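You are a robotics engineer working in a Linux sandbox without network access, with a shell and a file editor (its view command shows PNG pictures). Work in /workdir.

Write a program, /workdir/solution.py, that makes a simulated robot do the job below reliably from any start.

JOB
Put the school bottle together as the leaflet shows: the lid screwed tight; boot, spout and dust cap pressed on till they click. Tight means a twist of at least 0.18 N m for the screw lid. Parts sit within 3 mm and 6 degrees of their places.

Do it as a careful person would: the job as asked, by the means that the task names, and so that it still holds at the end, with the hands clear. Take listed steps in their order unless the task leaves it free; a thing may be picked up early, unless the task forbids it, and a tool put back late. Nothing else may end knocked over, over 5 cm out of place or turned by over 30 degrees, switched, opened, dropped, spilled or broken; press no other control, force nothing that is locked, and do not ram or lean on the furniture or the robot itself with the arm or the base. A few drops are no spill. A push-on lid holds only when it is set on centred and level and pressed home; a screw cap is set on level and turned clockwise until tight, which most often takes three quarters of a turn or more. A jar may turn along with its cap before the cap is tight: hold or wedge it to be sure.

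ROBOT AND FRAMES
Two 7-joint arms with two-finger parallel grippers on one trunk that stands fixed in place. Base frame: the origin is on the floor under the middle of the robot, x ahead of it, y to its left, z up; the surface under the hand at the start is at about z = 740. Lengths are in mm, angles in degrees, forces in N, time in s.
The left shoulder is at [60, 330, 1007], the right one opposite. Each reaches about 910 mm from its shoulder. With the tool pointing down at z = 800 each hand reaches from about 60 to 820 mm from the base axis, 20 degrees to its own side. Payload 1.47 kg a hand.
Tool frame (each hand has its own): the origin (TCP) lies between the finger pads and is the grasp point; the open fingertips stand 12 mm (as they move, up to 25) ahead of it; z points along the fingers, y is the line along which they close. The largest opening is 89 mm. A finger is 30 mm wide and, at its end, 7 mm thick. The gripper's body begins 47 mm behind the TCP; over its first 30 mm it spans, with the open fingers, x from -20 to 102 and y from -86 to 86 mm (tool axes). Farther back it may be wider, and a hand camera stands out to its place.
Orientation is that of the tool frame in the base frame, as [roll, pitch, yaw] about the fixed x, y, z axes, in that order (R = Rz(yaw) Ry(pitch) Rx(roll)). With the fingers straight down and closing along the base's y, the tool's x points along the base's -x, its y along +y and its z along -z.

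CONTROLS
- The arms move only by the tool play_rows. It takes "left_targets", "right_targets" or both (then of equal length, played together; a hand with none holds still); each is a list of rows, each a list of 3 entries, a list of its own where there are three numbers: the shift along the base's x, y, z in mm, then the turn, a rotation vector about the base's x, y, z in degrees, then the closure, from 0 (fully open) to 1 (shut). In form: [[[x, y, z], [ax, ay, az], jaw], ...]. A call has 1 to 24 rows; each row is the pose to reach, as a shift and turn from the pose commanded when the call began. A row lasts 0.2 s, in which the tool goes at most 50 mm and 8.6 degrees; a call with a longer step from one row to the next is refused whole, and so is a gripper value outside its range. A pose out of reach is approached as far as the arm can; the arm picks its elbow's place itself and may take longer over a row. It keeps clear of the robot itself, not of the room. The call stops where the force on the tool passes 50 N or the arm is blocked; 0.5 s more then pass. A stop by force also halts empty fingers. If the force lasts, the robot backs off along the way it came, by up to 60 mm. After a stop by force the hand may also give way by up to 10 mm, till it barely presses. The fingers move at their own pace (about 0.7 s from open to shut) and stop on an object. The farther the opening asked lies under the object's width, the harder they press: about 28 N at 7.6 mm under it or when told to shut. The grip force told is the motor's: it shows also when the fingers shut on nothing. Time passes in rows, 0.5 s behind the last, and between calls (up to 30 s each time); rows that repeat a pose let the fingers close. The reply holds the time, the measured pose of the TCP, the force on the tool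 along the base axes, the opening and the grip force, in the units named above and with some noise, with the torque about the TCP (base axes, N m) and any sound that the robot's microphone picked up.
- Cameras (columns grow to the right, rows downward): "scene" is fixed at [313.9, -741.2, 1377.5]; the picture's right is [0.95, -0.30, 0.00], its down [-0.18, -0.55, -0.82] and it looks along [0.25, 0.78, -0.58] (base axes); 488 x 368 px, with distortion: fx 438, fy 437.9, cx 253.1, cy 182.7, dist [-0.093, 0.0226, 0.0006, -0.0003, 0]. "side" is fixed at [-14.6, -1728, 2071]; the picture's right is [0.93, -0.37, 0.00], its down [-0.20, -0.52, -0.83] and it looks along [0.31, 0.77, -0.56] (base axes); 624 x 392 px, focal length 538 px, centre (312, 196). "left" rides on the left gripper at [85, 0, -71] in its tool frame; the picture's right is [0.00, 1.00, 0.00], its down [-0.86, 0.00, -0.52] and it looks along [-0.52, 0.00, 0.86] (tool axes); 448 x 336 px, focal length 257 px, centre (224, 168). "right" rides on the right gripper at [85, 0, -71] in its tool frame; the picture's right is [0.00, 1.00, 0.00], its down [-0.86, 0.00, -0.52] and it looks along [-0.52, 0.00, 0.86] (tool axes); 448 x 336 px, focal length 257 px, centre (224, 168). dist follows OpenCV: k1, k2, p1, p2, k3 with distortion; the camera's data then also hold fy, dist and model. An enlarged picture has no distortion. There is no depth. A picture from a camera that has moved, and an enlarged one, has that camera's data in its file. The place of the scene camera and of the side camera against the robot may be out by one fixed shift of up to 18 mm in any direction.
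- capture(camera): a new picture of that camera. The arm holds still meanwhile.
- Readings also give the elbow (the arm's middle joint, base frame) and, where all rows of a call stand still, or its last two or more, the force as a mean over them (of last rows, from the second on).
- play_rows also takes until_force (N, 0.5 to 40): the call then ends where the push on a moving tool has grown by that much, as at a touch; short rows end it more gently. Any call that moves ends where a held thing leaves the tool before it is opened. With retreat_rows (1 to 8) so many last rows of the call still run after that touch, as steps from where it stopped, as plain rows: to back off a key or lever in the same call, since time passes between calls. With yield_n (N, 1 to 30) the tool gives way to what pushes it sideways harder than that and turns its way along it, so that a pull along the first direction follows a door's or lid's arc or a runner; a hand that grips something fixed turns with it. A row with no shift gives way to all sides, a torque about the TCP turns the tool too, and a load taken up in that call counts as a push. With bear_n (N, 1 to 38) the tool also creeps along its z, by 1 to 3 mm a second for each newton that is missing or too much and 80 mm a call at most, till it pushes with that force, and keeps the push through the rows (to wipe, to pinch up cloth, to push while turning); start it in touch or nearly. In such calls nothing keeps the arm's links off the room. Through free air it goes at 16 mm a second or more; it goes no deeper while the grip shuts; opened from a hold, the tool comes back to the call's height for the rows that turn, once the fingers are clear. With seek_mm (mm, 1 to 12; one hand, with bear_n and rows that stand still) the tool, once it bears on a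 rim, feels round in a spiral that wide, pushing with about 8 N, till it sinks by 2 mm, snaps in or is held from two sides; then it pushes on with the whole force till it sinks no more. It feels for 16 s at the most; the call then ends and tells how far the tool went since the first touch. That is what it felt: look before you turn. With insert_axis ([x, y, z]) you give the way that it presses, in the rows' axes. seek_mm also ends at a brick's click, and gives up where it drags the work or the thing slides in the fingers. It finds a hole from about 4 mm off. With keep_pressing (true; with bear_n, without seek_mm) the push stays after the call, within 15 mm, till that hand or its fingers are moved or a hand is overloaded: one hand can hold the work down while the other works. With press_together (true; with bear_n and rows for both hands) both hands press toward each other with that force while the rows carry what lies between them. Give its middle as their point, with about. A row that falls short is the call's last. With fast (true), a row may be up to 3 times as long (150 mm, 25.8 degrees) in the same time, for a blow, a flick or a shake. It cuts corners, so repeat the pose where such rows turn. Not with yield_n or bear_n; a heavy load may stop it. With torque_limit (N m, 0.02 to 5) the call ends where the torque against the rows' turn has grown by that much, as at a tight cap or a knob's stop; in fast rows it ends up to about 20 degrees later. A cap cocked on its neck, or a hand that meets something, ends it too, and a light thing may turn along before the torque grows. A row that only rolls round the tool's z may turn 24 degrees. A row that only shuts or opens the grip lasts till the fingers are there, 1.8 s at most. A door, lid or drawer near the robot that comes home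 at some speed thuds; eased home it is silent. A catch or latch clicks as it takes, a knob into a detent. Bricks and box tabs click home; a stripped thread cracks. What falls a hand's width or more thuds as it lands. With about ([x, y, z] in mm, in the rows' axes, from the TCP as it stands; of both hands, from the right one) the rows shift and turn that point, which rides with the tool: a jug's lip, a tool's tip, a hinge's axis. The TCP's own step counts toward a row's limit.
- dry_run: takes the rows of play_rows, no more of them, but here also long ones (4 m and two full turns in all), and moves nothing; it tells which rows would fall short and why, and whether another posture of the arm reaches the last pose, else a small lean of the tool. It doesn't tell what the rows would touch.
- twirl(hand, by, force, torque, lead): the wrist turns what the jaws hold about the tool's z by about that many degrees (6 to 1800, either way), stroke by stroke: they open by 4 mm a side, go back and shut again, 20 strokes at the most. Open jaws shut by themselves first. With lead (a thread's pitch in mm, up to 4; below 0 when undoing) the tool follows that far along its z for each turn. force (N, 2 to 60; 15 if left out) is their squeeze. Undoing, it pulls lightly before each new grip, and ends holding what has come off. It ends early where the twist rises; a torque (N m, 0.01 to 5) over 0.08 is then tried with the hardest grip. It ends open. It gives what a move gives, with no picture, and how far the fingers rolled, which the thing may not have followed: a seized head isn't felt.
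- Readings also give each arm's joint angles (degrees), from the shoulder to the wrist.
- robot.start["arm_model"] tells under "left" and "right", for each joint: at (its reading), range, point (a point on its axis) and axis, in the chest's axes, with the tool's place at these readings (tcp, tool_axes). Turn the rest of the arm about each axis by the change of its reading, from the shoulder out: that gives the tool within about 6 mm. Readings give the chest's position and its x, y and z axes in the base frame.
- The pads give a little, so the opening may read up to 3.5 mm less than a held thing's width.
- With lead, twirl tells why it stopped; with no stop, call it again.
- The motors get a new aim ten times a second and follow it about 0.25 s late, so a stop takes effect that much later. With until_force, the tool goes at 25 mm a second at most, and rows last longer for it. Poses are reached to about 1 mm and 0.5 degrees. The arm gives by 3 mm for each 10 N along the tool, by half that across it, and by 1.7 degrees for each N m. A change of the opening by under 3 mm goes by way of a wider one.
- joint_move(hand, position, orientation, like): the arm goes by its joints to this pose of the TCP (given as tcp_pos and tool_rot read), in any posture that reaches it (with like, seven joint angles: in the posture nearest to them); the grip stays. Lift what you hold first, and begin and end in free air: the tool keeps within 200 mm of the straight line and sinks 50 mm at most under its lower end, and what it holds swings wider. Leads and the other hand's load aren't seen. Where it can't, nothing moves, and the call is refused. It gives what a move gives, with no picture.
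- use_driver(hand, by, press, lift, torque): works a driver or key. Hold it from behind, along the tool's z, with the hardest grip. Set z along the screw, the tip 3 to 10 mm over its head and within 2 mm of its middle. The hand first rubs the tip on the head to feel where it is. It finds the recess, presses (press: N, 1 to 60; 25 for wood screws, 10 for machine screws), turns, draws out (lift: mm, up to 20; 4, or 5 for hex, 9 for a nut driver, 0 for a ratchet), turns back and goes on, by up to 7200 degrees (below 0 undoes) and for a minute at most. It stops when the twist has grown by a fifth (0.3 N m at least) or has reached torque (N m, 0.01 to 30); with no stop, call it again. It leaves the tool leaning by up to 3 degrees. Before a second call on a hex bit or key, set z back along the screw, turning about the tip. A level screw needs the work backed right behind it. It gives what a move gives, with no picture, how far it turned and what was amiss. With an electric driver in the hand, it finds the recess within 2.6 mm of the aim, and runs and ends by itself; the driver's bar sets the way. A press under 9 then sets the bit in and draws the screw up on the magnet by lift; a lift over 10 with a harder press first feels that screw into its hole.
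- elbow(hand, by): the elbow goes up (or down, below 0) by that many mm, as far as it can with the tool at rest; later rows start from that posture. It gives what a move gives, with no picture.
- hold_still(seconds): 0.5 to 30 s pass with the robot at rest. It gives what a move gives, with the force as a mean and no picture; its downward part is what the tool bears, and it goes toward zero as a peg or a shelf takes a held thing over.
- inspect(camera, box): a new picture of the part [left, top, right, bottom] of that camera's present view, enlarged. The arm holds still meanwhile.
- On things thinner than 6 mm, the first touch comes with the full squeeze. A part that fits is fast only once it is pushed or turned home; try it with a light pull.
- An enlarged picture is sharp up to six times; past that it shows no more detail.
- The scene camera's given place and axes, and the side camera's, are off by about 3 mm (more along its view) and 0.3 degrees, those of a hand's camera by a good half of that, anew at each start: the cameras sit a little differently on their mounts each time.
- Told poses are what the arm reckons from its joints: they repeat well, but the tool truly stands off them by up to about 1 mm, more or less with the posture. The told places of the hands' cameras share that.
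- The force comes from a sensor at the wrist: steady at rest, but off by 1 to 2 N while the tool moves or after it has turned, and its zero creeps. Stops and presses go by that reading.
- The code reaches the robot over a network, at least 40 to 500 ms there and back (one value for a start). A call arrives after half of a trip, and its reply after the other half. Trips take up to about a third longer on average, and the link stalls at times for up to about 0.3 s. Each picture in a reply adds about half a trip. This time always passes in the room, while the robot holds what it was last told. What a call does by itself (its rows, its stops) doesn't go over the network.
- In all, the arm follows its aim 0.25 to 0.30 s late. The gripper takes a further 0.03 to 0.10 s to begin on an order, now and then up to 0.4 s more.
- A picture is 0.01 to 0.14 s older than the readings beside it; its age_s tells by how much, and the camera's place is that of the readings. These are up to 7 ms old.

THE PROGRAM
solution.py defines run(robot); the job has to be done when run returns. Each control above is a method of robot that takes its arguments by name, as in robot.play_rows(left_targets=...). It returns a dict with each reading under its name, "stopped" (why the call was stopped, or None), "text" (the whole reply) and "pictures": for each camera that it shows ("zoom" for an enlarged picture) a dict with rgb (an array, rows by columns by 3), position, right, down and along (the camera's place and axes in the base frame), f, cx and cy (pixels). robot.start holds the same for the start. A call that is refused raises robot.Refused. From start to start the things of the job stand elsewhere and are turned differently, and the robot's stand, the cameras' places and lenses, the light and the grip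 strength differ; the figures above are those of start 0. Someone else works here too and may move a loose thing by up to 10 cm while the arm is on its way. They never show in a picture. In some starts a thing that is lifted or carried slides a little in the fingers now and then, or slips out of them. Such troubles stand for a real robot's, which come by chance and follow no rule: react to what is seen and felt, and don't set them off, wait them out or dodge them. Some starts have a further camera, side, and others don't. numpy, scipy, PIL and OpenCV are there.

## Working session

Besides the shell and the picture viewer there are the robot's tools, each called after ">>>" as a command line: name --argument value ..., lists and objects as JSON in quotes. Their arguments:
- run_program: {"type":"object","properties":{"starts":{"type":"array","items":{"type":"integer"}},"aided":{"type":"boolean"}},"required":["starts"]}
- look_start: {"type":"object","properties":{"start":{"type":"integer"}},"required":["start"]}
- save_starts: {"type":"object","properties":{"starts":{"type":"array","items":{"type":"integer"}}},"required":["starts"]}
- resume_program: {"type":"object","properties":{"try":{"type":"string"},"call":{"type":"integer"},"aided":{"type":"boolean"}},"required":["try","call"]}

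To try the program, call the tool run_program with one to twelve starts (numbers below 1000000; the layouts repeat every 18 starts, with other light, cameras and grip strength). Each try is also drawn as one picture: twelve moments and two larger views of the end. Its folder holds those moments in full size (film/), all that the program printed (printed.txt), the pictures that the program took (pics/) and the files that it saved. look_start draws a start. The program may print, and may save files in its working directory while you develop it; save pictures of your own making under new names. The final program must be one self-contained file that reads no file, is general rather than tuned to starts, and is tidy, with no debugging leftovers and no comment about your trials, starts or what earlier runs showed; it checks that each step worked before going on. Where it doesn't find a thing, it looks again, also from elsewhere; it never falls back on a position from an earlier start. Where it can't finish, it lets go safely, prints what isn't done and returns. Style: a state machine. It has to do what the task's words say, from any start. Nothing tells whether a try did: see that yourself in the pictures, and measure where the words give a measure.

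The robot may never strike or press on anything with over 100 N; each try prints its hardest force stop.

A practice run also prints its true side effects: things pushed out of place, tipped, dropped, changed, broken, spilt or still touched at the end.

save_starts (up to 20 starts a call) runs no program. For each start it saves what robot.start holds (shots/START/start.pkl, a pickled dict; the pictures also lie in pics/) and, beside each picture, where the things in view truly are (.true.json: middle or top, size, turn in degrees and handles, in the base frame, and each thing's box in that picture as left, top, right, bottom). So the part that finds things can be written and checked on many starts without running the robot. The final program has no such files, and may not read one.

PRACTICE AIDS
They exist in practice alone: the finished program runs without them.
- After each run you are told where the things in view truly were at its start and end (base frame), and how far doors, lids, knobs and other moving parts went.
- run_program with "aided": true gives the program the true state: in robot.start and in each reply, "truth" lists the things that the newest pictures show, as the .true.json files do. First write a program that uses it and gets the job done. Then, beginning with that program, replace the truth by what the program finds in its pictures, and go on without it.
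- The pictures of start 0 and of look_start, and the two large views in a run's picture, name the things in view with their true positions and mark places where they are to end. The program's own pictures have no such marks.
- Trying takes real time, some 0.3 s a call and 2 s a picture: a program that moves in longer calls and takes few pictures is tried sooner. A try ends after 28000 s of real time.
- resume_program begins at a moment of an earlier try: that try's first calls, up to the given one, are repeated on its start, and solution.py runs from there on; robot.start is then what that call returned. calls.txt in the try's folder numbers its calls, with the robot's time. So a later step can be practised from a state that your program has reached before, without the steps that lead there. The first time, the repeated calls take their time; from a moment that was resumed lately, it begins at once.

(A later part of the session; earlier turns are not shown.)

```bash
cd /workdir && cat src/20_vision.py src/30_hand.py
```

```text
# ---------------------------------------------------------------- pictures

class View:
    """One picture with its camera. mount corrects the told camera: a shift and a turn in its own axes."""

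    def __init__(self, picture, tint=None, mount=np.zeros(6)):
        self.rgb = np.asarray(picture["rgb"], np.float32)
        self.size = np.array(self.rgb.shape[1::-1])
        self.focal = picture["f"]
        self.centre = np.array([picture["cx"], picture["cy"]]) - 0.5
        self.told_position = np.asarray(picture["position"], float)
        self.told_axes = np.column_stack([picture[k] for k in ("right", "down", "along")])
        self.hidden = np.zeros(self.rgb.shape[:2], np.uint8)
        self.maps = {}
        self.remount(mount)
        self.tint = self.table_tint() if tint is None else tint

    def remount(self, mount):
        self.position = self.told_position + self.told_axes @ mount[:3]
        self.axes = self.told_axes @ turned(mount[3:])

    def project(self, points):
        local = (points - self.position) @ self.axes
        return self.centre + self.focal * local[..., :2] / np.maximum(local[..., 2:], 5.0)

    def on_level(self, pixels, z):
        """Where the pixels' rays meet the level z."""
        xy = (np.asarray(pixels, float) - self.centre) / self.focal
        rays = xy @ self.axes[:, :2].T + self.axes[:, 2]
        return self.position + rays * (z - self.position[2]) / np.minimum(rays[..., 2:], -1e-3)

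    def scale(self, point):
        """Pixels to the mm at a point."""
        return self.focal / max((point - self.position) @ self.axes[:, 2], 5.0)

    def shows(self, pixels, margin=2):
        inside = np.all((pixels >= margin) & (pixels <= self.size - 1 - margin), axis=-1)
        return inside & (sample(self.hidden, pixels, order=0) == 0)

    def hull_mask(self, clouds):
        """The pixels that the convex hulls of some clouds of points cover."""
        mask = np.zeros(self.rgb.shape[:2], np.uint8)
        for cloud in clouds:
            pixels = np.clip(self.project(cloud.reshape(-1, 3)), -2000, 2000)
            cv2.fillConvexPoly(mask, cv2.convexHull(np.round(pixels * 8).astype(np.int32)), 1, shift=3)
        return mask

    @cached_property
    def logs(self):
        """log(red / green), log(blue / green) and log(green) of each pixel."""
        logs = np.log(cv2.GaussianBlur(self.rgb, (0, 0), 0.9) + 8)
        return np.dstack([logs[..., 0] - logs[..., 1], logs[..., 2] - logs[..., 1], logs[..., 1]])

    def table_tint(self):
        """The usual colour of the table ahead of the robot, in this camera."""
        grid = np.mgrid[430:720:6, -200:150:6, TABLE_Z:TABLE_Z + 1].reshape(3, -1).T
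        pixels = self.project(grid)
        columns, rows = np.round(pixels[self.shows(pixels)]).astype(int).T
        return np.median(self.logs[rows, columns] if len(rows) > 50 else self.logs.reshape(-1, 3), axis=0)

    def likeness(self, colour):
        """How much each pixel has that colour: 0 for not at all, 1 for fully."""
        if colour not in self.maps:
            red, blue, light = np.moveaxis(self.logs - self.tint.astype(np.float32), -1, 0)
            strength = np.hypot(red, blue)
            off_hue = np.abs(wrap(np.degrees(np.arctan2(blue, red)) - colour.hue))
            like = np.clip(strength / colour.strength, 0, 1) * np.clip(3.5 - 3 * off_hue / colour.spread, 0, 1)
            if colour is WHITE:
                like = self.whiteness(red, blue, light)
            if colour.or_dark:
                like = 0.7 * like - 1.5 * np.minimum(light, -0.1)
            self.maps[colour] = like.astype(np.float32)
        return self.maps[colour]

    def whiteness(self, red, blue, light):
        """White differs little from the pale table, so it is judged against what lies around it."""
        plain = (np.hypot(red - 0.06, blue + 0.06) < 0.26) & (light > -0.8)
        cell = int(np.clip(9 * self.scale(self.on_level(self.size / 2, TABLE_Z)), 3, 40))

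        def above_surroundings(channel):
            filled = np.where(plain, channel, np.median(channel[plain]) if plain.any() else 0.0)
            coarse = ndimage.percentile_filter(filled[cell // 2::cell, cell // 2::cell], 40, 11, mode="reflect")
            return channel - cv2.resize(coarse, channel.shape[::-1])

        warmer, brighter = above_surroundings((red - blue) / 2), above_surroundings(light)
        return plain * np.clip(warmer / 0.11 + np.maximum(brighter, 0) / 0.5, 0.4, 1)


def sample(image, pixels, order=1):
    return ndimage.map_coordinates(image, [pixels[..., 1], pixels[..., 0]], order=order, mode="nearest")


def circles(piece, pose, count=72):
    """Points on a piece's circles: circle by point by xyz."""
    first, second = across(pose.axis)
    around = np.linspace(0, 2 * np.pi, count, endpoint=False)
    spokes = np.outer(np.cos(around), first) + np.outer(np.sin(around), second)
    return np.array([pose.point(z) + r * spokes for r, z in piece])


def silhouette(view, shape, pose):
    mask = view.hull_mask(circles(piece, pose) for piece in shape.pieces)
    if shape.bore:
        low, high = (view.hull_mask([rim]) for rim in circles(drum(shape.bore, 0, shape.height), pose))
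        mask &= 1 - (low & high)
    return mask & (1 - view.hull_mask(circles(piece, pose) for piece in shape.bare))


def outline(view, shape, pose):
    """Points of the part that lie on its visible outline, with the outline's outward normals in the picture."""
    points, tangents = [], []
    to_camera = view.position - pose.foot
    rise = to_camera @ pose.axis
    aside = to_camera - rise * pose.axis
    for piece in shape.pieces:
        for circle in piece:
            rim = circles([circle], pose, int(np.clip(5 * circle[0], 24, 120)))[0]
            points.append(rim)
            tangents.append(np.cross(pose.axis, rim - pose.foot))
        for (r0, z0), (r1, z1) in zip(piece, piece[1:]):
            facing = (r0 + (r1 - r0) * (rise - z0) / (z1 - z0)) / max(length(aside), 1e-6)
            if abs(facing) < 1:
                share = np.linspace(0, 1, int(np.clip((z1 - z0) / 1.3, 1, 40)) + 2)[1:-1, None]
                for side in (-1, 1):
                    spoke = facing * unit(aside) + side * np.sqrt(1 - facing ** 2) * np.cross(pose.axis, unit(aside))
                    low, high = pose.point(z0) + r0 * spoke, pose.point(z1) + r1 * spoke
                    points.append(low + share * (high - low))
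                    tangents.append(np.tile(high - low, (len(share), 1)))
    points, tangents = np.vstack(points), unit(np.vstack(tangents))
    pixels = view.project(points)
    normals = unit(view.project(points + 0.1 * tangents) - pixels)[:, ::-1] * [1, -1]
    mask = silhouette(view, shape, pose).astype(np.float32)
    fall = sample(mask, pixels - 1.5 * normals) - sample(mask, pixels + 1.5 * normals)
    keep = (np.abs(fall) > 0.6) & view.shows(pixels, 4)
    return points[keep], (normals * np.sign(fall)[:, None])[keep]


def find_edges(view, colour, pixels, normals, reach):
    """How far along each normal the colour ends, and whether it does so clearly."""
    def fall_of(values):
        return ndimage.correlate1d(values, np.r_[np.ones(6), 0, 0, 0, -np.ones(6)] / 6, axis=1, mode="nearest")

    steps = np.arange(-reach - 4, reach + 4.1, 0.5)
    tracks = pixels[:, None] + steps[:, None] * normals[:, None]
    like = sample(view.likeness(colour), tracks)
    rgb = np.stack([sample(view.rgb[..., k], tracks) for k in range(3)], axis=-1)
    fall = fall_of(like)
    if colour is WHITE:  # against something pale, any sharp change has to do
        fall = 0.5 * np.maximum(fall, 0) + 0.6 * np.tanh(length(fall_of(np.log(rgb + 8))) / 0.25)
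        fall *= np.roll(like, 5, axis=1) > 0.3
    best = np.argmax(fall * (np.abs(steps) <= reach) * (1 - 0.3 * (steps / reach) ** 2), axis=1)
    rows = np.arange(len(pixels))
    clear = (fall[rows, best] > 0.25) & view.shows(tracks[rows, best])
    slope = length(ndimage.gaussian_filter1d(rgb, 1.6, axis=1, order=1))
    peak = np.clip(np.argmax(slope * (np.abs(steps - steps[best, None]) <= 1.5), axis=1), 1, len(steps) - 2)
    before, top, after = (slope[rows, peak + k] for k in (-1, 0, 1))
    between = np.clip(0.5 * (after - before) / np.maximum(2 * top - before - after, 1e-6), -1, 1)
    return steps[peak] + 0.5 * between, clear


@dataclass
class Fit:
    pose: Pose
    values: np.ndarray
    quality: float  # the share of the visible outline that was found in its place
    count: int  # outline points in view


def fit_outline(views, shape, pose_of, spreads, prepare=None):
    """Finds the values for which pose_of(values) puts the part's outline on its edges in all views.

    spreads tells how far each value is expected to stray from zero. prepare(values), if given,
    is called before the views are used, so that values may also belong to the cameras.
    """
    near = close_in(views, shape, pose_of, np.array(spreads, float), prepare, (9, 6, 4, 3, 3))
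    if near.quality > 0.8:
        return near
    wide = close_in(views, shape, pose_of, np.array(spreads, float), prepare, (30, 20, 12, 7, 4, 3, 3))
    return best_fit([near, wide])


def best_fit(fits):
    return max(fits, key=lambda fit: fit.quality)


def close_in(views, shape, pose_of, spreads, prepare, reaches):
    """Matches outline and edges anew for each reach, in pixels, and takes a robust least-squares step."""
    values = np.zeros(len(spreads))

    def posed(trial):
        if prepare:
            prepare(trial)
        return pose_of(trial)

    quality, count = 0.0, 0
    for reach in reaches:
        pose, matches, count = posed(values), [], 0
        for view in views:
            points, normals = outline(view, shape, pose)
            count += len(points)
            if len(points):
                pixels = view.project(points)
                offsets, clear = find_edges(view, shape.colour, pixels, normals, reach)
                edges = pixels + offsets[:, None] * normals
                matches.append((view, points[clear] - pose.foot, normals[clear], edges[clear]))
        if sum(len(match[1]) for match in matches) < 12:
            return Fit(pose, values, 0.0, count)

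        def misses(trial):
            new = posed(trial)
            rotation = turned(swing(pose.axis, new.axis))
            return np.concatenate([np.sum((view.project(new.foot + arms @ rotation.T) - edges) * normals, axis=1)
                                   for view, arms, normals, edges in matches])

        miss = misses(values)
        slopes = np.column_stack([(misses(values + step) - miss) / 0.01 for step in 0.01 * np.eye(len(values))])
        change = np.zeros(len(values))
        for width in (1.0, 0.5, 0.3, 0.2, 0.2):
            weights = 0.1 / (1 + ((miss + slopes @ change) / (width * reach + 0.3)) ** 2) ** 2
            normal = slopes.T @ (slopes * weights[:, None]) + np.diag(spreads ** -2.0)
            change = -np.linalg.solve(normal, slopes.T @ (weights * miss) + values / spreads ** 2)
        values = values + change
        slack = max(1.6, 0.3 * views[0].scale(pose.point(shape.middle)))
        quality = np.sum(np.abs(misses(values)) < slack) / count
    return Fit(posed(values), values, quality, count)


def loosened(pose, pivot, frame=np.eye(3)):
    """pose_of for three shifts along a frame's axes and three turns about them, around a height on the part."""
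    middle = pose.point(pivot)

    def pose_of(values):
        rotation = turned(frame @ values[3:6])
        return pose.moved(rotation, middle - rotation @ middle + frame @ values[:3])

    return pose_of


def refit(views, shape, pose, doubt=8.0):
    """Fits a part that rests on something level: free to shift, and to turn if it lies on its side."""
    spreads = (doubt, doubt, 0.3, 0.05, 0.05, 0.05) if pose.tilt < 0.5 else (doubt, doubt, 2, 4, 4, 10)
    fit = fit_outline(views, shape, loosened(pose, shape.middle), spreads)
    if shape is RING:
        fit.pose = replace(fit.pose, loop=loop_direction(views[-1], fit.pose))
    return fit


def identify(view, shape, poses, doubt=8.0):
    """The best fit from some rough poses; where outlines hardly differ, the part more likely stands upright."""
    fits = [refit([view], shape, pose, doubt) for pose in poses]
    return max(fits, key=lambda fit: fit.quality + 0.12 * (fit.pose.tilt < 10))


def fit_askew(views, shape, seated):
    """Fits a part that has caught somewhere above its place, perhaps tilted."""
    leans = np.vstack([np.zeros(3), 18 * bearing(np.arange(0, 360, 90))])
    starts = [Pose(seated.point(shape.middle + rise) - shape.middle * axis, axis)
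              for rise in (6, 16) for axis in turned(leans) @ UP]
    return best_fit(fit_outline(views, shape, loosened(pose, shape.middle), (6, 6, 6, 15, 15, 0.01)) for pose in starts)


def loop_direction(view, pose):
    """Which way the carry ring's loop points; the old direction stays where none shows."""
    around = circles([(radius, RING.middle) for radius in range(33, 56)], pose, 180)
    pixels = view.project(around)
    weights = (sample(view.likeness(RED), pixels) > 0.5) & view.shows(pixels)
    if weights.sum() < 60 and pose.loop is not None:
        return pose.loop
    strongest = np.argmax(ndimage.gaussian_filter1d(weights.sum(axis=0).astype(float), 12, mode="wrap"))
    return unit(around[0, strongest] - pose.point(RING.middle))


def guesses(view, shape, rests, allowed):
    """Rough poses that would explain the patches of the part's colour: a list for each patch, the best first."""
    like = view.likeness(shape.colour) * (1 - view.hidden)
    gap = 13 if shape is BOTTLE else 1  # the bottle's print cuts its colour in two
    patches = cv2.morphologyEx((like > 0.5).astype(np.uint8), cv2.MORPH_CLOSE, np.ones((gap, gap), np.uint8))
    count, labels, stats, centres = cv2.connectedComponentsWithStats(patches)
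    found = []
    for label in range(1, count):
        spot = view.on_level(centres[label], TABLE_Z + rests[0][1] + min(shape.middle, 40))
        size = stats[label, 2:4].max() / view.scale(spot)
        if stats[label, 4] < 20 or not 0.7 * shape.span < size < 4 * shape.span or not allowed(spot):
            continue
        patch, scored = (labels == label).astype(np.float32), []
        for tilt, raised in rests:
            axes = turned(tilt * bearing(np.arange(0, 360, 10 if tilt else 360))) @ UP
            scored.append(max((overlap(view, shape, patch, centres[label], axis, raised) for axis in axes),
                              key=lambda pair: pair[0]))
        best = max(score for score, _ in scored)
        if best > 0.35:
            found.append((best, [pose for score, pose in scored if score > best - 0.2]))
    return [poses for _, poses in sorted(found, key=lambda pair: -pair[0])]


def overlap(view, shape, patch, centre, axis, raised):
    """Slides the part, resting with that axis, onto a patch; gives the share of overlap and the pose."""
    level = shape.resting(np.zeros(3), axis, raised).point(shape.middle)[2]
    whole = replace(shape, pieces=shape.pieces + shape.bare, bare=())
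    mask = silhouette(view, whole, shape.resting(view.on_level(centre, level), axis, raised))
    left, top, width, height = cv2.boundingRect(mask)
    slide = 25
    window = np.pad(patch, slide)[top:top + height + 2 * slide, left:left + width + 2 * slide]
    stencil = mask[top:top + max(height, 1), left:left + max(width, 1)].astype(np.float32)
    _, common, _, corner = cv2.minMaxLoc(cv2.GaussianBlur(cv2.matchTemplate(window, stencil, cv2.TM_CCORR), (3, 3), 0.5))
    pose = shape.resting(view.on_level(centre + corner - slide, level), axis, raised)
    return common / (stencil.sum() + patch.sum() - common), pose


# ---------------------------------------------------------------- the hand and the arm's reach

IMPOSSIBLE = 1000.0  # the cost of a pose that will not do
FULL_OPENING = 88.8
UPPER_ARM, FOREARM, FOREARM_KINK = 297.7, 351.2, 12.75
WRIST_OFFSET, WRIST_TO_TCP = 76.0, 247.0
CAMERA_PLACE = np.array([85.0, 0.0, -71.0])
CAMERA_AXES = np.array([[0.0, -0.8555, -0.5178], [1.0, 0.0, 0.0], [0.0, -0.5178, 0.8555]])
CAMERA_FOCAL, CAMERA_SIZE = 257.0, np.array([448, 336])


def fingertip(opening):
    """How far the fingertips stand ahead of the TCP; they swing on links as they close."""
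    return 12.3 + 55 * (np.cos(np.arcsin(opening / 110 - 0.155)) - 0.76)


def hand_boxes(opening):
    """Boxes in the tool frame that hold the hand, the two fingertips first: box by axis by (low, high)."""
    half, tip = opening / 2, fingertip(opening)
    finger = [((-15, 15), (half, half + 8), (tip - 18, tip)),
              ((-16, 16), (half, half + 14), (tip - 42, tip - 18)),
              ((-16, 16), (half - 4, half + 26), (tip - 58, tip - 42)),
              ((-18, 18), (0, half + 43), (-90, tip - 58))]
    fingers = [box for x, y, z in finger for box in ((x, y, z), (x, (-y[1], -y[0]), z))]
    body = [((-25, 25), (-56, 56), (-90, -47)), ((-39, 39), (-56, 56), (-150, -90)),
            ((-63, -30), (-23, 23), (-137, -85)), ((-48, 48), (-48, 48), (-295, -150))]
    camera = [((68, 113), (-16, 16), (-103, -62)), ((30, 90), (-7, 7), (-150, -85))]
    return np.array(fingers + body + camera, float)


def corners(boxes):
    return np.array([list(itertools.product(*box)) for box in boxes])


@dataclass(frozen=True)
class Tool:
    """A pose of a tool frame, or a whole array of them."""
    position: np.ndarray
    rotation: np.ndarray

    def __getitem__(self, index):
        return Tool(self.position[index], self.rotation[index])

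    @property
    def x(self):
        return self.rotation[..., 0]

    @property
    def z(self):
        return self.rotation[..., 2]

    def shifted(self, shift):
        return Tool(self.position + shift, self.rotation)

    def outward(self, points):
        """Points of the tool frame in the base frame."""
        return points @ np.swapaxes(self.rotation, -1, -2) + self.position[..., None, :]

    def inward(self, points):
        return (points - self.position[..., None, :]) @ self.rotation

    def carried(self, pose):
        """A part's pose in the base frame, from its pose in the tool frame."""
        return pose.moved(self.rotation, self.position)

    def relative(self, pose):
        return pose.moved(self.rotation.T, -self.rotation.T @ self.position)

    def backed(self, distance):
        return self.shifted(-distance * self.z)

    def holding(self, in_hand, pose):
        """The nearest pose of the tool that has a part, held as in_hand, at that pose."""
        rotation = turned(swing(self.rotation @ in_hand.axis, pose.axis)) @ self.rotation
        return Tool(pose.foot - rotation @ in_hand.foot, rotation)


def posture(shoulder, tool):
    """The arm with its elbow up: the reach it has to spare, the wrist's bend and the last joint's twist."""
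    forearm = unit(tool.position - WRIST_TO_TCP * tool.z - shoulder)
    for _ in range(6):
        offset = unit(rejected(forearm, tool.z))
        wrist = tool.position - WRIST_TO_TCP * tool.z - WRIST_OFFSET * offset - shoulder
        far = length(wrist)
        at_wrist = np.arccos(np.clip((FOREARM ** 2 + far ** 2 - UPPER_ARM ** 2) / (2 * FOREARM * far), -1, 1))
        slope = np.arcsin(wrist[..., 2] / far) - at_wrist - np.radians(FOREARM_KINK)
        forearm = bearing(heading(wrist)) * np.cos(slope)[..., None] + UP * np.sin(slope)[..., None]
    twist = np.degrees(np.arctan2(dot(np.cross(tool.x, offset), tool.z), dot(tool.x, offset)))
    return UPPER_ARM + FOREARM - far, angle_between(forearm, tool.z), twist


def shortfall(value, easy, least):
    """A cost: nothing from easy upward, 4 at the least that will do, and prohibitive below that."""
    return 4 * (np.maximum(easy - value, 0) / (easy - least)) ** 2 + IMPOSSIBLE * (value < least)


def strain(shoulder, tool):
    spare, bend, twist = posture(shoulder, tool)
    return shortfall(spare, 40, 8) + shortfall(bend, 45, 22) + shortfall(-np.abs(twist), -135, -166)


def path_between(start, end, extra_turns=0, stride=40.0):
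    """Poses at even steps: the tool's z swings the short way while the tool rolls about it."""
    sway = swing(start.z, end.z)
    roll = rotvec_of((turned(sway) @ start.rotation).T @ end.rotation)[2] + 360 * extra_turns
    count = int(max(length(end.position - start.position) / stride, np.hypot(length(sway), roll) / 8)) + 1
    share = np.arange(1, count + 1)[:, None] / count
    return Tool(start.position + share * (end.position - start.position),
                turned(share * sway) @ start.rotation @ turned(share * roll * UP))
```

```bash
cd /workdir && cat src/40_arm.py src/50_scene.py
```

```text
# ---------------------------------------------------------------- driving the arms

MOST_ROWS = 21  # in a call; with more, a row's turn could pass half a circle


class Setback(Exception):
    """Something did not go as planned."""


class Link:
    """Makes the calls to the robot and keeps its newest readings and the sounds that it heard."""

    def __init__(self, robot):
        self.robot = robot
        self.readings = dict(robot.start)
        self.sounds = ""

    def call(self, control, **arguments):
        try:
            reply = getattr(self.robot, control)(**arguments)
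        except self.robot.Refused as refusal:
            raise Setback(f"{control} was refused: {refusal}") from refusal
        self.readings.update(reply)
        self.sounds += "".join(line for line in reply["text"].splitlines() if line.startswith("heard"))
        return reply

    def heard_click(self):
        return "snap" in self.sounds or "click" in self.sounds


class Arm:
    def __init__(self, link, side):
        self.link, self.side = link, side
        self.sign = 1 if side == "left" else -1
        start = link.readings
        self.shoulder = start["chest position"] + np.dot(start["arm_model"][side]["point"][0], start["chest axes"])
        self.aim = self.tool  # the pose last commanded; under load the tool stands off it
        self.closure = float(np.clip(1 - self.opening / FULL_OPENING, 0, 1))
        self.mount, self.tint, self.calibrated = np.zeros(6), None, False
        self.held, self.in_hand = None, None  # the part in the fingers, and its pose in the tool frame

    def reading(self, name):
        return np.array(self.link.readings[f"{self.side}_{name}"], float)

    @property
    def tool(self):
        return Tool(self.reading("tcp_pos"),
                    Rotation.from_euler("xyz", self.reading("tool_rot"), degrees=True).as_matrix())

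    @property
    def opening(self):
        return float(self.reading("width"))

    @property
    def twist(self):
        return self.sign * self.reading("joint angles")[6]

    @property
    def wound_up(self):
        return abs(self.reading("joint angles")[2]) > 70

    @property
    def boxes(self):
        """Boxes in the tool frame that hold the hand and its load."""
        boxes = hand_boxes(self.opening)
        if self.held:
            points = surface(self.held, self.in_hand)
            boxes = np.vstack([boxes, [np.column_stack([points.min(axis=0), points.max(axis=0)])]])
        return boxes

    @property
    def push(self):
        return self.reading("contact_force")[2]

    @property
    def has_load(self):
        return self.held is not None and self.opening > 3

    def grips(self, width):
        return -4 < self.opening - width < 2.5 and self.reading("grip_force") > 5

    def play(self, path, **options):
        rows = [[(position - self.aim.position).tolist(), rotvec_of(rotation @ self.aim.rotation.T).tolist(),
                 self.closure] for position, rotation in zip(path.position, path.rotation)]
        reply = self.link.call("play_rows", **{f"{self.side}_targets": rows}, **options)
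        fell_short = bool(reply["stopped"]) or "out of reach" in reply["text"]
        self.aim = self.tool if fell_short else path[-1]
        if reply["stopped"]:
            raise Setback(reply["stopped"].split(";")[0])
        if self.held and not self.has_load:
            raise Setback(f"the {self.held.name} has slipped out")
        return not fell_short

    def route(self, start, goal, stride=40.0):
        """The straight path that rolls the tool the way round which the last joint allows."""
        def worst_twist(path):
            return np.abs(np.unwrap(np.r_[self.twist, posture(self.shoulder, path)[2]], period=360)[1:]).max()

        return min((path_between(start, goal, turns, stride) for turns in (0, -1, 1)), key=worst_twist)

    def move(self, goal, stride=40.0, **options):
        for _ in range(6):
            path = self.route(self.aim, goal, stride)
            if self.play(path[:MOST_ROWS], **options) and len(path.position) <= MOST_ROWS:
                return
        raise Setback(f"the {self.side} hand does not reach where it should")

    def follow(self, waypoints):
        legs = [path_between(start, end) for start, end in zip([self.aim] + waypoints, waypoints)]
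        path = Tool(np.vstack([leg.position for leg in legs]), np.vstack([leg.rotation for leg in legs]))
        for first in range(0, len(path.position), MOST_ROWS):
            rows = path[first:first + MOST_ROWS]
            if not self.play(rows):
                self.move(rows[-1])
        self.raise_elbow()

    def raise_elbow(self):
        """The elbow drifts sideways as the tool turns, while all plans reckon with it on top."""
        if abs(wrap(posture(self.shoulder, self.tool)[2] - self.twist)) > 14:
            self.link.call("elbow", hand=self.side, by=300)
            self.aim = self.tool

    def unwind(self):
        """Turns the shoulder's joints back to their middle; the hand must be in free air."""
        angles = self.reading("joint angles")
        like = [-self.sign * heading(self.tool.position - self.shoulder), 0, 0, angles[3], 0, angles[5], angles[6]]
        self.link.call("joint_move", hand=self.side, position=self.reading("tcp_pos").tolist(),
                       orientation=self.reading("tool_rot").tolist(), like=np.array(like).tolist())
        self.aim = self.tool

    def nudge(self, goal, lowering=None):
        """Takes out a good half of what the tool is off its goal; with lowering, it goes down by that instead."""
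        shift = 0.55 * (goal.position - self.tool.position)
        if lowering is not None:
            shift[2] = -lowering
        turn = turned(0.55 * rotvec_of(goal.rotation @ self.tool.rotation.T))
        self.move(Tool(self.aim.position + shift, turn @ self.aim.rotation))

    def settle(self, goal):
        for _ in range(4):
            if length(goal.position - self.tool.position) < 0.75:
                return
            self.nudge(goal)
        if length(goal.position - self.tool.position) > 3:
            raise Setback(f"the {self.side} hand stays off its aim")

    def eased(self, tool):
        """The pose itself, or leaning outward just enough to come within reach."""
        outward = bearing(heading(tool.position - self.shoulder))
        for lean in range(0, 37, 4):
            leaning = Tool(tool.position, turned(lean * np.cross(outward, UP)) @ tool.rotation)
            if posture(self.shoulder, leaning)[0] > 18:
                break
        return leaning

    def travel(self, goal, ceiling):
        """Up, across with hand and load above the ceiling, and down."""
        start = self.aim = self.tool
        points = corners(self.boxes).reshape(-1, 3)
        rotations = np.vstack([self.route(start, goal).rotation, [start.rotation]])
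        level = ceiling + 20 - np.min(rotations[:, 2] @ points.T)
        for end in (start, goal):
            if end.position[2] < level - 6:
                self.move(self.eased(Tool(at_height(end.position, level), end.rotation)))
        self.move(goal)
        self.raise_elbow()

    def open(self, opening):
        self.closure = float(np.clip(1 - opening / FULL_OPENING, 0, 1))
        self.move(self.aim)

    def release(self, opening, distance):
        """Takes the load off, opens and backs away."""
        self.held = self.in_hand = None
        self.move(self.tool)
        self.open(opening)
        self.move(self.aim.backed(distance), stride=15)

    def look(self, point=None, span=None, at_load=False):
        """A picture of the hand's camera, enlarged on a ball if one is given."""
        if point is None:
            picture = self.link.call("capture", camera=self.side)["pictures"][self.side]
        else:
            local = (self.tool.inward(point)[0] - CAMERA_PLACE) @ CAMERA_AXES
            depth = max(local[2], 30)
            half = CAMERA_SIZE / 2 * np.clip(2 * CAMERA_FOCAL * span / depth / CAMERA_SIZE[1], 0.2, 1)
            middle = np.clip(CAMERA_SIZE / 2 + CAMERA_FOCAL * local[:2] / depth, half, CAMERA_SIZE - half)
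            box = np.round(np.r_[middle - half, middle + half]).astype(int).tolist()
            picture = self.link.call("inspect", camera=self.side, box=box)["pictures"]["zoom"]
        view = View(picture, self.tint, self.mount)
        self.tint = view.tint
        if not at_load:
            screens = list(corners(hand_boxes(self.opening)[:6] + [-1.5, 1.5]))
            screens += clouds(self.held, self.in_hand) if self.held else []
            view.hidden = view.hull_mask(self.tool.outward(screen) for screen in screens)
        return view

    def look_at(self, shape, pose, margin=10, **options):
        return self.look(pose.point(shape.middle), (LOOP_REACH if shape is RING else shape.span) + margin, **options)


# ---------------------------------------------------------------- what stands where

LOOP_REACH = 55.0
STANDOFF = 70.0  # the hand lines up this far from a grip and goes straight in from there
MAP = np.moveaxis(np.mgrid[260:900:5, -460:465:5, TABLE_Z:TABLE_Z + 1], 0, -1)[:, :, 0]


def clouds(shape, pose):
    """Points on each convex piece of a part."""
    found = []
    for piece in shape.pieces + shape.bare:
        radii, heights = np.transpose(piece)
        levels = np.linspace(heights[0], heights[-1], int(np.ptp(heights) / 10) + 2)
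        rings = zip(np.interp(levels, heights, radii), levels)
        found.append(circles(rings, pose, int(radii.max()) + 2).reshape(-1, 3))
    if pose.loop is not None:
        grid = np.mgrid[27:LOOP_REACH + 1:7, -14:15:7, 0:9:8].reshape(3, -1).T
        found.append(pose.foot + grid @ [pose.loop, np.cross(pose.axis, pose.loop), pose.axis])
    return found


def surface(shape, pose):
    return np.vstack(clouds(shape, pose))


class Scene:
    def __init__(self):
        self.loose = {}  # the parts that lie about, with their poses
        self.fitted = {}  # the parts of the stack, from the boot up
        self.site = None  # where the stack's axis meets the table
        self.stand = np.zeros((0, 3))
        self.seen_as_table = np.zeros(MAP.shape[:2], bool)
        self.wall_foot, self.wall_normal = np.array([900.0, 0, TABLE_Z]), np.array([-1.0, 0, 0])

    def note_table(self, view):
        """Maps the bare table; where it ends at the back, the leaflet leans away from the robot."""
        pixels = view.project(MAP)
        red, blue, light = (sample(view.logs[..., k], pixels) - view.tint[k] for k in range(3))
        bare = (np.hypot(red, blue) < 0.09) & (light > -0.7) & view.shows(pixels)
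        self.seen_as_table |= ndimage.binary_opening(bare, np.ones((4, 4)))
        middle = np.abs(MAP[0, :, 1]) <= 130
        ys, ends = MAP[0, middle, 1], np.max(MAP[:, middle, 0] * self.seen_as_table[:, middle], axis=0)
        usual = np.abs(ends - np.sort(ends)[len(ends) // 2]) < 30
        if usual.sum() > 20:
            slope, foot = np.polyfit(ys[usual], ends[usual], 1)
            self.wall_foot, self.wall_normal = np.array([foot, 0, TABLE_Z]), unit([-1, slope, 0.4])

    def table_margin(self, points):
        """How far the points lie inside the table's edge; below 0 they lie outside."""
        table = ndimage.binary_fill_holes(ndimage.binary_closing(np.pad(self.seen_as_table, 12), np.ones((9, 9))))
        depth = ndimage.distance_transform_edt(table) - ndimage.distance_transform_edt(~table)
        return 5 * sample(depth, ((np.atleast_2d(points) - MAP[0, 0]) / 5 + 12)[:, 1::-1])

    def note_part(self, shape, pose):
        """The two rings on their pegs also tell where the drying stand's plate and post are."""
        self.loose[shape] = pose
        rings = [self.loose[ring].foot for ring in (RING, SEAL) if ring in self.loose]
        if len(rings) == 2 and all(abs(foot[2] - TABLE_Z - ON_PEG) < 3 for foot in rings) \
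                and abs(length(rings[1] - rings[0]) - 76) < 10:
            ahead, origin = bearing(heading(rings[1] - rings[0])), at_height(rings[1], TABLE_Z)
            plate = np.mgrid[-110:101:10, -35:36:10, 8:9].reshape(3, -1).T @ [ahead, np.cross(UP, ahead), UP]
            post = circles([(11, z) for z in range(10, 61, 10)], Pose(80 * ahead, UP), 10)
            peg = circles([(19, 28)], Pose(-76 * ahead, UP), 16)
            self.stand = origin + np.vstack([plate, post.reshape(-1, 3), peg[0]])

    def could_be_at(self, shape, spot, beyond_edge):
        on_stand = len(self.stand) and length(self.stand[:, :2] - spot[:2]).min() < 8
        in_front = dot(spot - self.wall_foot, self.wall_normal) > 0
        return in_front and self.table_margin(spot)[0] > -beyond_edge and not (shape is SPOUT and on_stand)

    def move_site(self, point):
        shift = at_height(point, TABLE_Z) - self.site
        self.site = self.site + shift
        self.fitted = {shape: pose.shifted(shift) for shape, pose in self.fitted.items()}

    def seated(self, height, loop=None):
        return Pose(self.site + height * UP, UP, loop)

    @property
    def stack_top(self):
        return max([TABLE_Z] + [pose.foot[2] + shape.height for shape, pose in self.fitted.items()])

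    def obstacles(self, *but):
        parts = {**self.loose, **self.fitted}
        return np.vstack([self.stand] + [surface(shape, pose) for shape, pose in parts.items() if shape not in but])

    @property
    def ceiling(self):
        return np.max(self.obstacles()[:, 2], initial=TABLE_Z + 60)

    def low_route(self, arm, goal):
        """Waypoints that keep a load no higher than the things under it ask, so that it has not far to fall."""
        path, obstacles = arm.route(arm.aim, goal, stride=25), self.obstacles()
        floor = min(arm.aim.position[2], goal.position[2])
        levels = np.full(len(path.position), floor)
        for level in np.arange(floor, self.ceiling + 200, 12):
            tools = Tool(path.position * [1, 1, 0] + level * UP, path.rotation)
            tight = self.clearance(tools, arm.boxes, obstacles) < 18
            if not tight.any():
                break
            levels[tight] = level + 12
        levels = ndimage.maximum_filter1d(np.r_[floor, levels], 3)
        return [arm.eased(Tool(at_height(tool.position, level), tool.rotation))
                for tool, level in zip([arm.aim, *path], levels)] + [goal]

    def clearance(self, tools, boxes, obstacles):
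        """The least gap between the boxes and the obstacles, the table or the leaflet, for an array of poses."""
        points = tools.outward(corners(boxes).reshape(-1, 3))
        over_table = points[..., 2] - TABLE_Z
        over_table[:, :16] = 30 * (over_table[:, :16] + 1.2)  # the fingertips may come right down to it
        gap = np.minimum(over_table, dot(points - self.wall_foot, self.wall_normal)).min(axis=1)
        local = tools.inward(obstacles).astype(np.float32)
        for low, high in np.swapaxes(boxes, 1, 2).astype(np.float32):
            outside = np.maximum(np.maximum(low - local, local - high), 0)
            gap = np.minimum(gap, np.sqrt(np.einsum("npk,npk->np", outside, outside).min(axis=1, initial=1e6)))
        return gap
```

```bash
cd /workdir && cat src/60_plan.py
```

```text
# ---------------------------------------------------------------- choosing poses

@dataclass(frozen=True)
class Choice:
    cost: float
    arm: Arm
    tool: Tool


def best_of(choices, what):
    best = min(choices, key=lambda choice: choice.cost)
    if best.cost >= IMPOSSIBLE:
        raise Setback(f"no hand finds room or reach {what}")
    return best


def cheapest(scene, arm, tools, costs, opening, obstacles, standoff=0.0, twist=None):
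    """Of some poses, the one that best joins its own cost, an easy posture and room on the way in."""
    wanted = arm.twist if twist is None else twist
    costs = costs + strain(arm.shoulder, tools) + 0.2 * strain(arm.shoulder, tools.backed(standoff))
    costs = costs + np.abs(posture(arm.shoulder, tools)[2] - wanted) * (0.002 if twist is None else 0.1)
    order, best = np.argsort(costs), Choice(IMPOSSIBLE, arm, tools[0])
    for batch in np.array_split(order, len(order) // 12 + 1):
        if costs[batch[0]] >= best.cost:
            break
        gap = np.min([scene.clearance(tools[batch].backed(back), hand_boxes(opening), obstacles)
                      for back in np.arange(0, standoff + 1, 35)], axis=0)
        total = costs[batch] + 2 * shortfall(gap, 28, 3)
        if total.min() < best.cost:
            best = Choice(total.min(), arm, tools[batch[np.argmin(total)]])
    return best


YAWS = turned(np.outer(np.arange(0, 360, 10), UP))
NEW_GRIP_COST = 40.0  # of putting a part down and taking it anew


def grips_around(pose, width, low, pitch):
    """Tool poses all round a part's axis, with the fingers closing across it and reaching down to a height on it."""
    spokes = circles([(1, 0)], Pose(np.zeros(3), pose.axis), 36)[0]
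    sin, cos = np.sin(np.radians(pitch)), np.cos(np.radians(pitch))
    x, z = cos * spokes - sin * pose.axis, -cos * pose.axis - sin * spokes
    between_pads = pose.point(low + 10 * max(cos, 0) + 15 * abs(sin))
    return Tool(between_pads - (fingertip(width) - 10) * z, np.stack([x, np.cross(z, x), z], axis=-1))


def placings(shape, in_hand, pose):
    """Tool poses that have the held part at a pose, turned all round the vertical through its middle."""
    tool, middle = Tool(np.zeros(3), TOOL_DOWN).holding(in_hand, pose), pose.point(shape.middle)
    return Tool(middle + YAWS @ (tool.position - middle), YAWS @ tool.rotation)


def choose_placing(scene, arm, step, in_hand):
    tools = placings(step.part, in_hand, scene.seated(step.seat))
    costs = strain(arm.shoulder, tools.shifted(UP * (scene.stack_top + 20 - TABLE_Z - step.seat)))
    costs = costs + 2 * (1 + arm.sign * tools.z[:, 1]) * length(tools.z[:, :2])  # a level hand comes from its own side
    if in_hand.loop is not None:
        costs = costs + np.abs(tools.rotation @ in_hand.loop)[:, 1]  # and must not meet the loop there
    return cheapest(scene, arm, tools, costs, step.opening, scene.obstacles(step.part, *scene.fitted))


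def choose_resting(scene, arm, spot):
    """How to put the held part down on a spot: upright if the hand can, else on its side."""
    part, choices = arm.held, []
    for (tilt, _), sign in itertools.product(part.rests[:2], (-1, 1)):
        tools = placings(part, arm.in_hand, part.resting(spot, turned([0, sign * tilt, 0]) @ UP))
        tips = tools[0].outward(corners(hand_boxes(arm.opening))[0])
        tools = tools.shifted(UP * np.clip(TABLE_Z - tips[:, 2].min(), 0, 10))
        choices.append(cheapest(scene, arm, tools, tilt / 6, STEP_OF[part].opening, scene.obstacles(), STANDOFF))
    return best_of(choices, f"to put the {part.name} down")


def choose_grip(scene, arms, step):
    """The hand and grip that do best at picking the part up and at setting it on; the first hand is preferred."""
    pose, choices = scene.loose[step.part], [Choice(IMPOSSIBLE, None, None)]
    obstacles = scene.obstacles(step.part)
    if pose.loop is not None:
        obstacles = np.vstack([obstacles, clouds(step.part, pose)[-1]])
    for pitch, arm in itertools.product(step.pitches, arms):
        cost = 8 * np.log1p(((pitch - step.pitches[0]) / (40 if step.part is STRAW else 20)) ** 2) + 0.7 * arms.index(arm)
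        if cost < min(choice.cost for choice in choices):
            tools = grips_around(pose, step.width, step.grip_low, pitch)
            grip = cheapest(scene, arm, tools, cost + 8 * tools.rotation[:, 2, 1] ** 2, step.opening, obstacles, STANDOFF)
            placing = choose_placing(scene, arm, step, grip.tool.relative(pose))
            choices.append(replace(grip, cost=grip.cost + min(placing.cost, NEW_GRIP_COST)))
    return best_of(choices, f"for the {step.part.name}")


def choose_hold(scene, arms):
    """A grip on the standing bottle from the side, with the camera below, that leaves the lid to the other hand."""
    choices = []
    for arm, (pitch, low) in itertools.product(arms, ((65, 60), (65, 68), (70, 72))):
        tools = grips_around(scene.fitted[BOTTLE], STEP_OF[BOTTLE].width, low, pitch)
        aside = angle_between(rejected(tools.z, UP), bearing(-70 * arm.sign))
        costs = shortfall(-aside, -15, -62)
        choices.append(cheapest(scene, arm, tools, costs, FULL_OPENING, scene.obstacles(BOTTLE), 1.5 * STANDOFF))
    return best_of(choices, "to steady the bottle")


def choose_vantage(scene, arm, point, distance, aside, twist=None):
    """A pose from which the camera has the point that far ahead of the TCP and aside toward itself, or farther."""
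    outward = bearing(heading(point - arm.shoulder))
    leans, extras, yaws = np.mgrid[0:31:10, 0:151:30, :len(YAWS)].reshape(3, -1)
    rotations = turned(np.outer(leans, np.cross(outward, UP))) @ YAWS[yaws] @ TOOL_DOWN
    tools = Tool(point - aside * rotations[..., 0] - (distance + extras)[:, None] * rotations[..., 2], rotations)
    return cheapest(scene, arm, tools, (leans / 10) ** 2 + extras / 30, arm.opening, scene.obstacles(), twist=twist)


def choose_site(scene, arms, part):
    """Where to stand a part: well inside the table, in reach of both hands, and leaving them room at the others."""
    spots = MAP[24:80:2, 56:130:2].reshape(-1, 3)
    costs = np.full(len(spots), 3.0)
    if part in scene.loose and scene.loose[part].tilt < 2:
        spots, costs = np.vstack([spots, at_height(scene.loose[part].foot, TABLE_Z)]), np.append(costs, 0)
    costs += shortfall(scene.table_margin(spots), 120, 38) + (spots[:, 1] / 200) ** 2
    for arm in arms:
        costs += shortfall(posture(arm.shoulder, Tool(spots + 260 * UP, TOOL_DOWN))[0], 70, 12)
    nearest = length(spots[:, None, :2] - scene.obstacles(part)[:, :2]).min(axis=1, initial=1000)
    costs += shortfall(nearest - part.span, 35, 5)
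    for shape, pose in {**scene.loose, **dict(list(scene.fitted.items())[:1])}.items():
        if shape is not part:
            room = 150 if shape is STRAW else 130
            costs += shortfall(length(spots[:, :2] - pose.point(STEP_OF[shape].grip_low)[:2]), room, room - 42)
    return spots[np.argmin(costs)]
```

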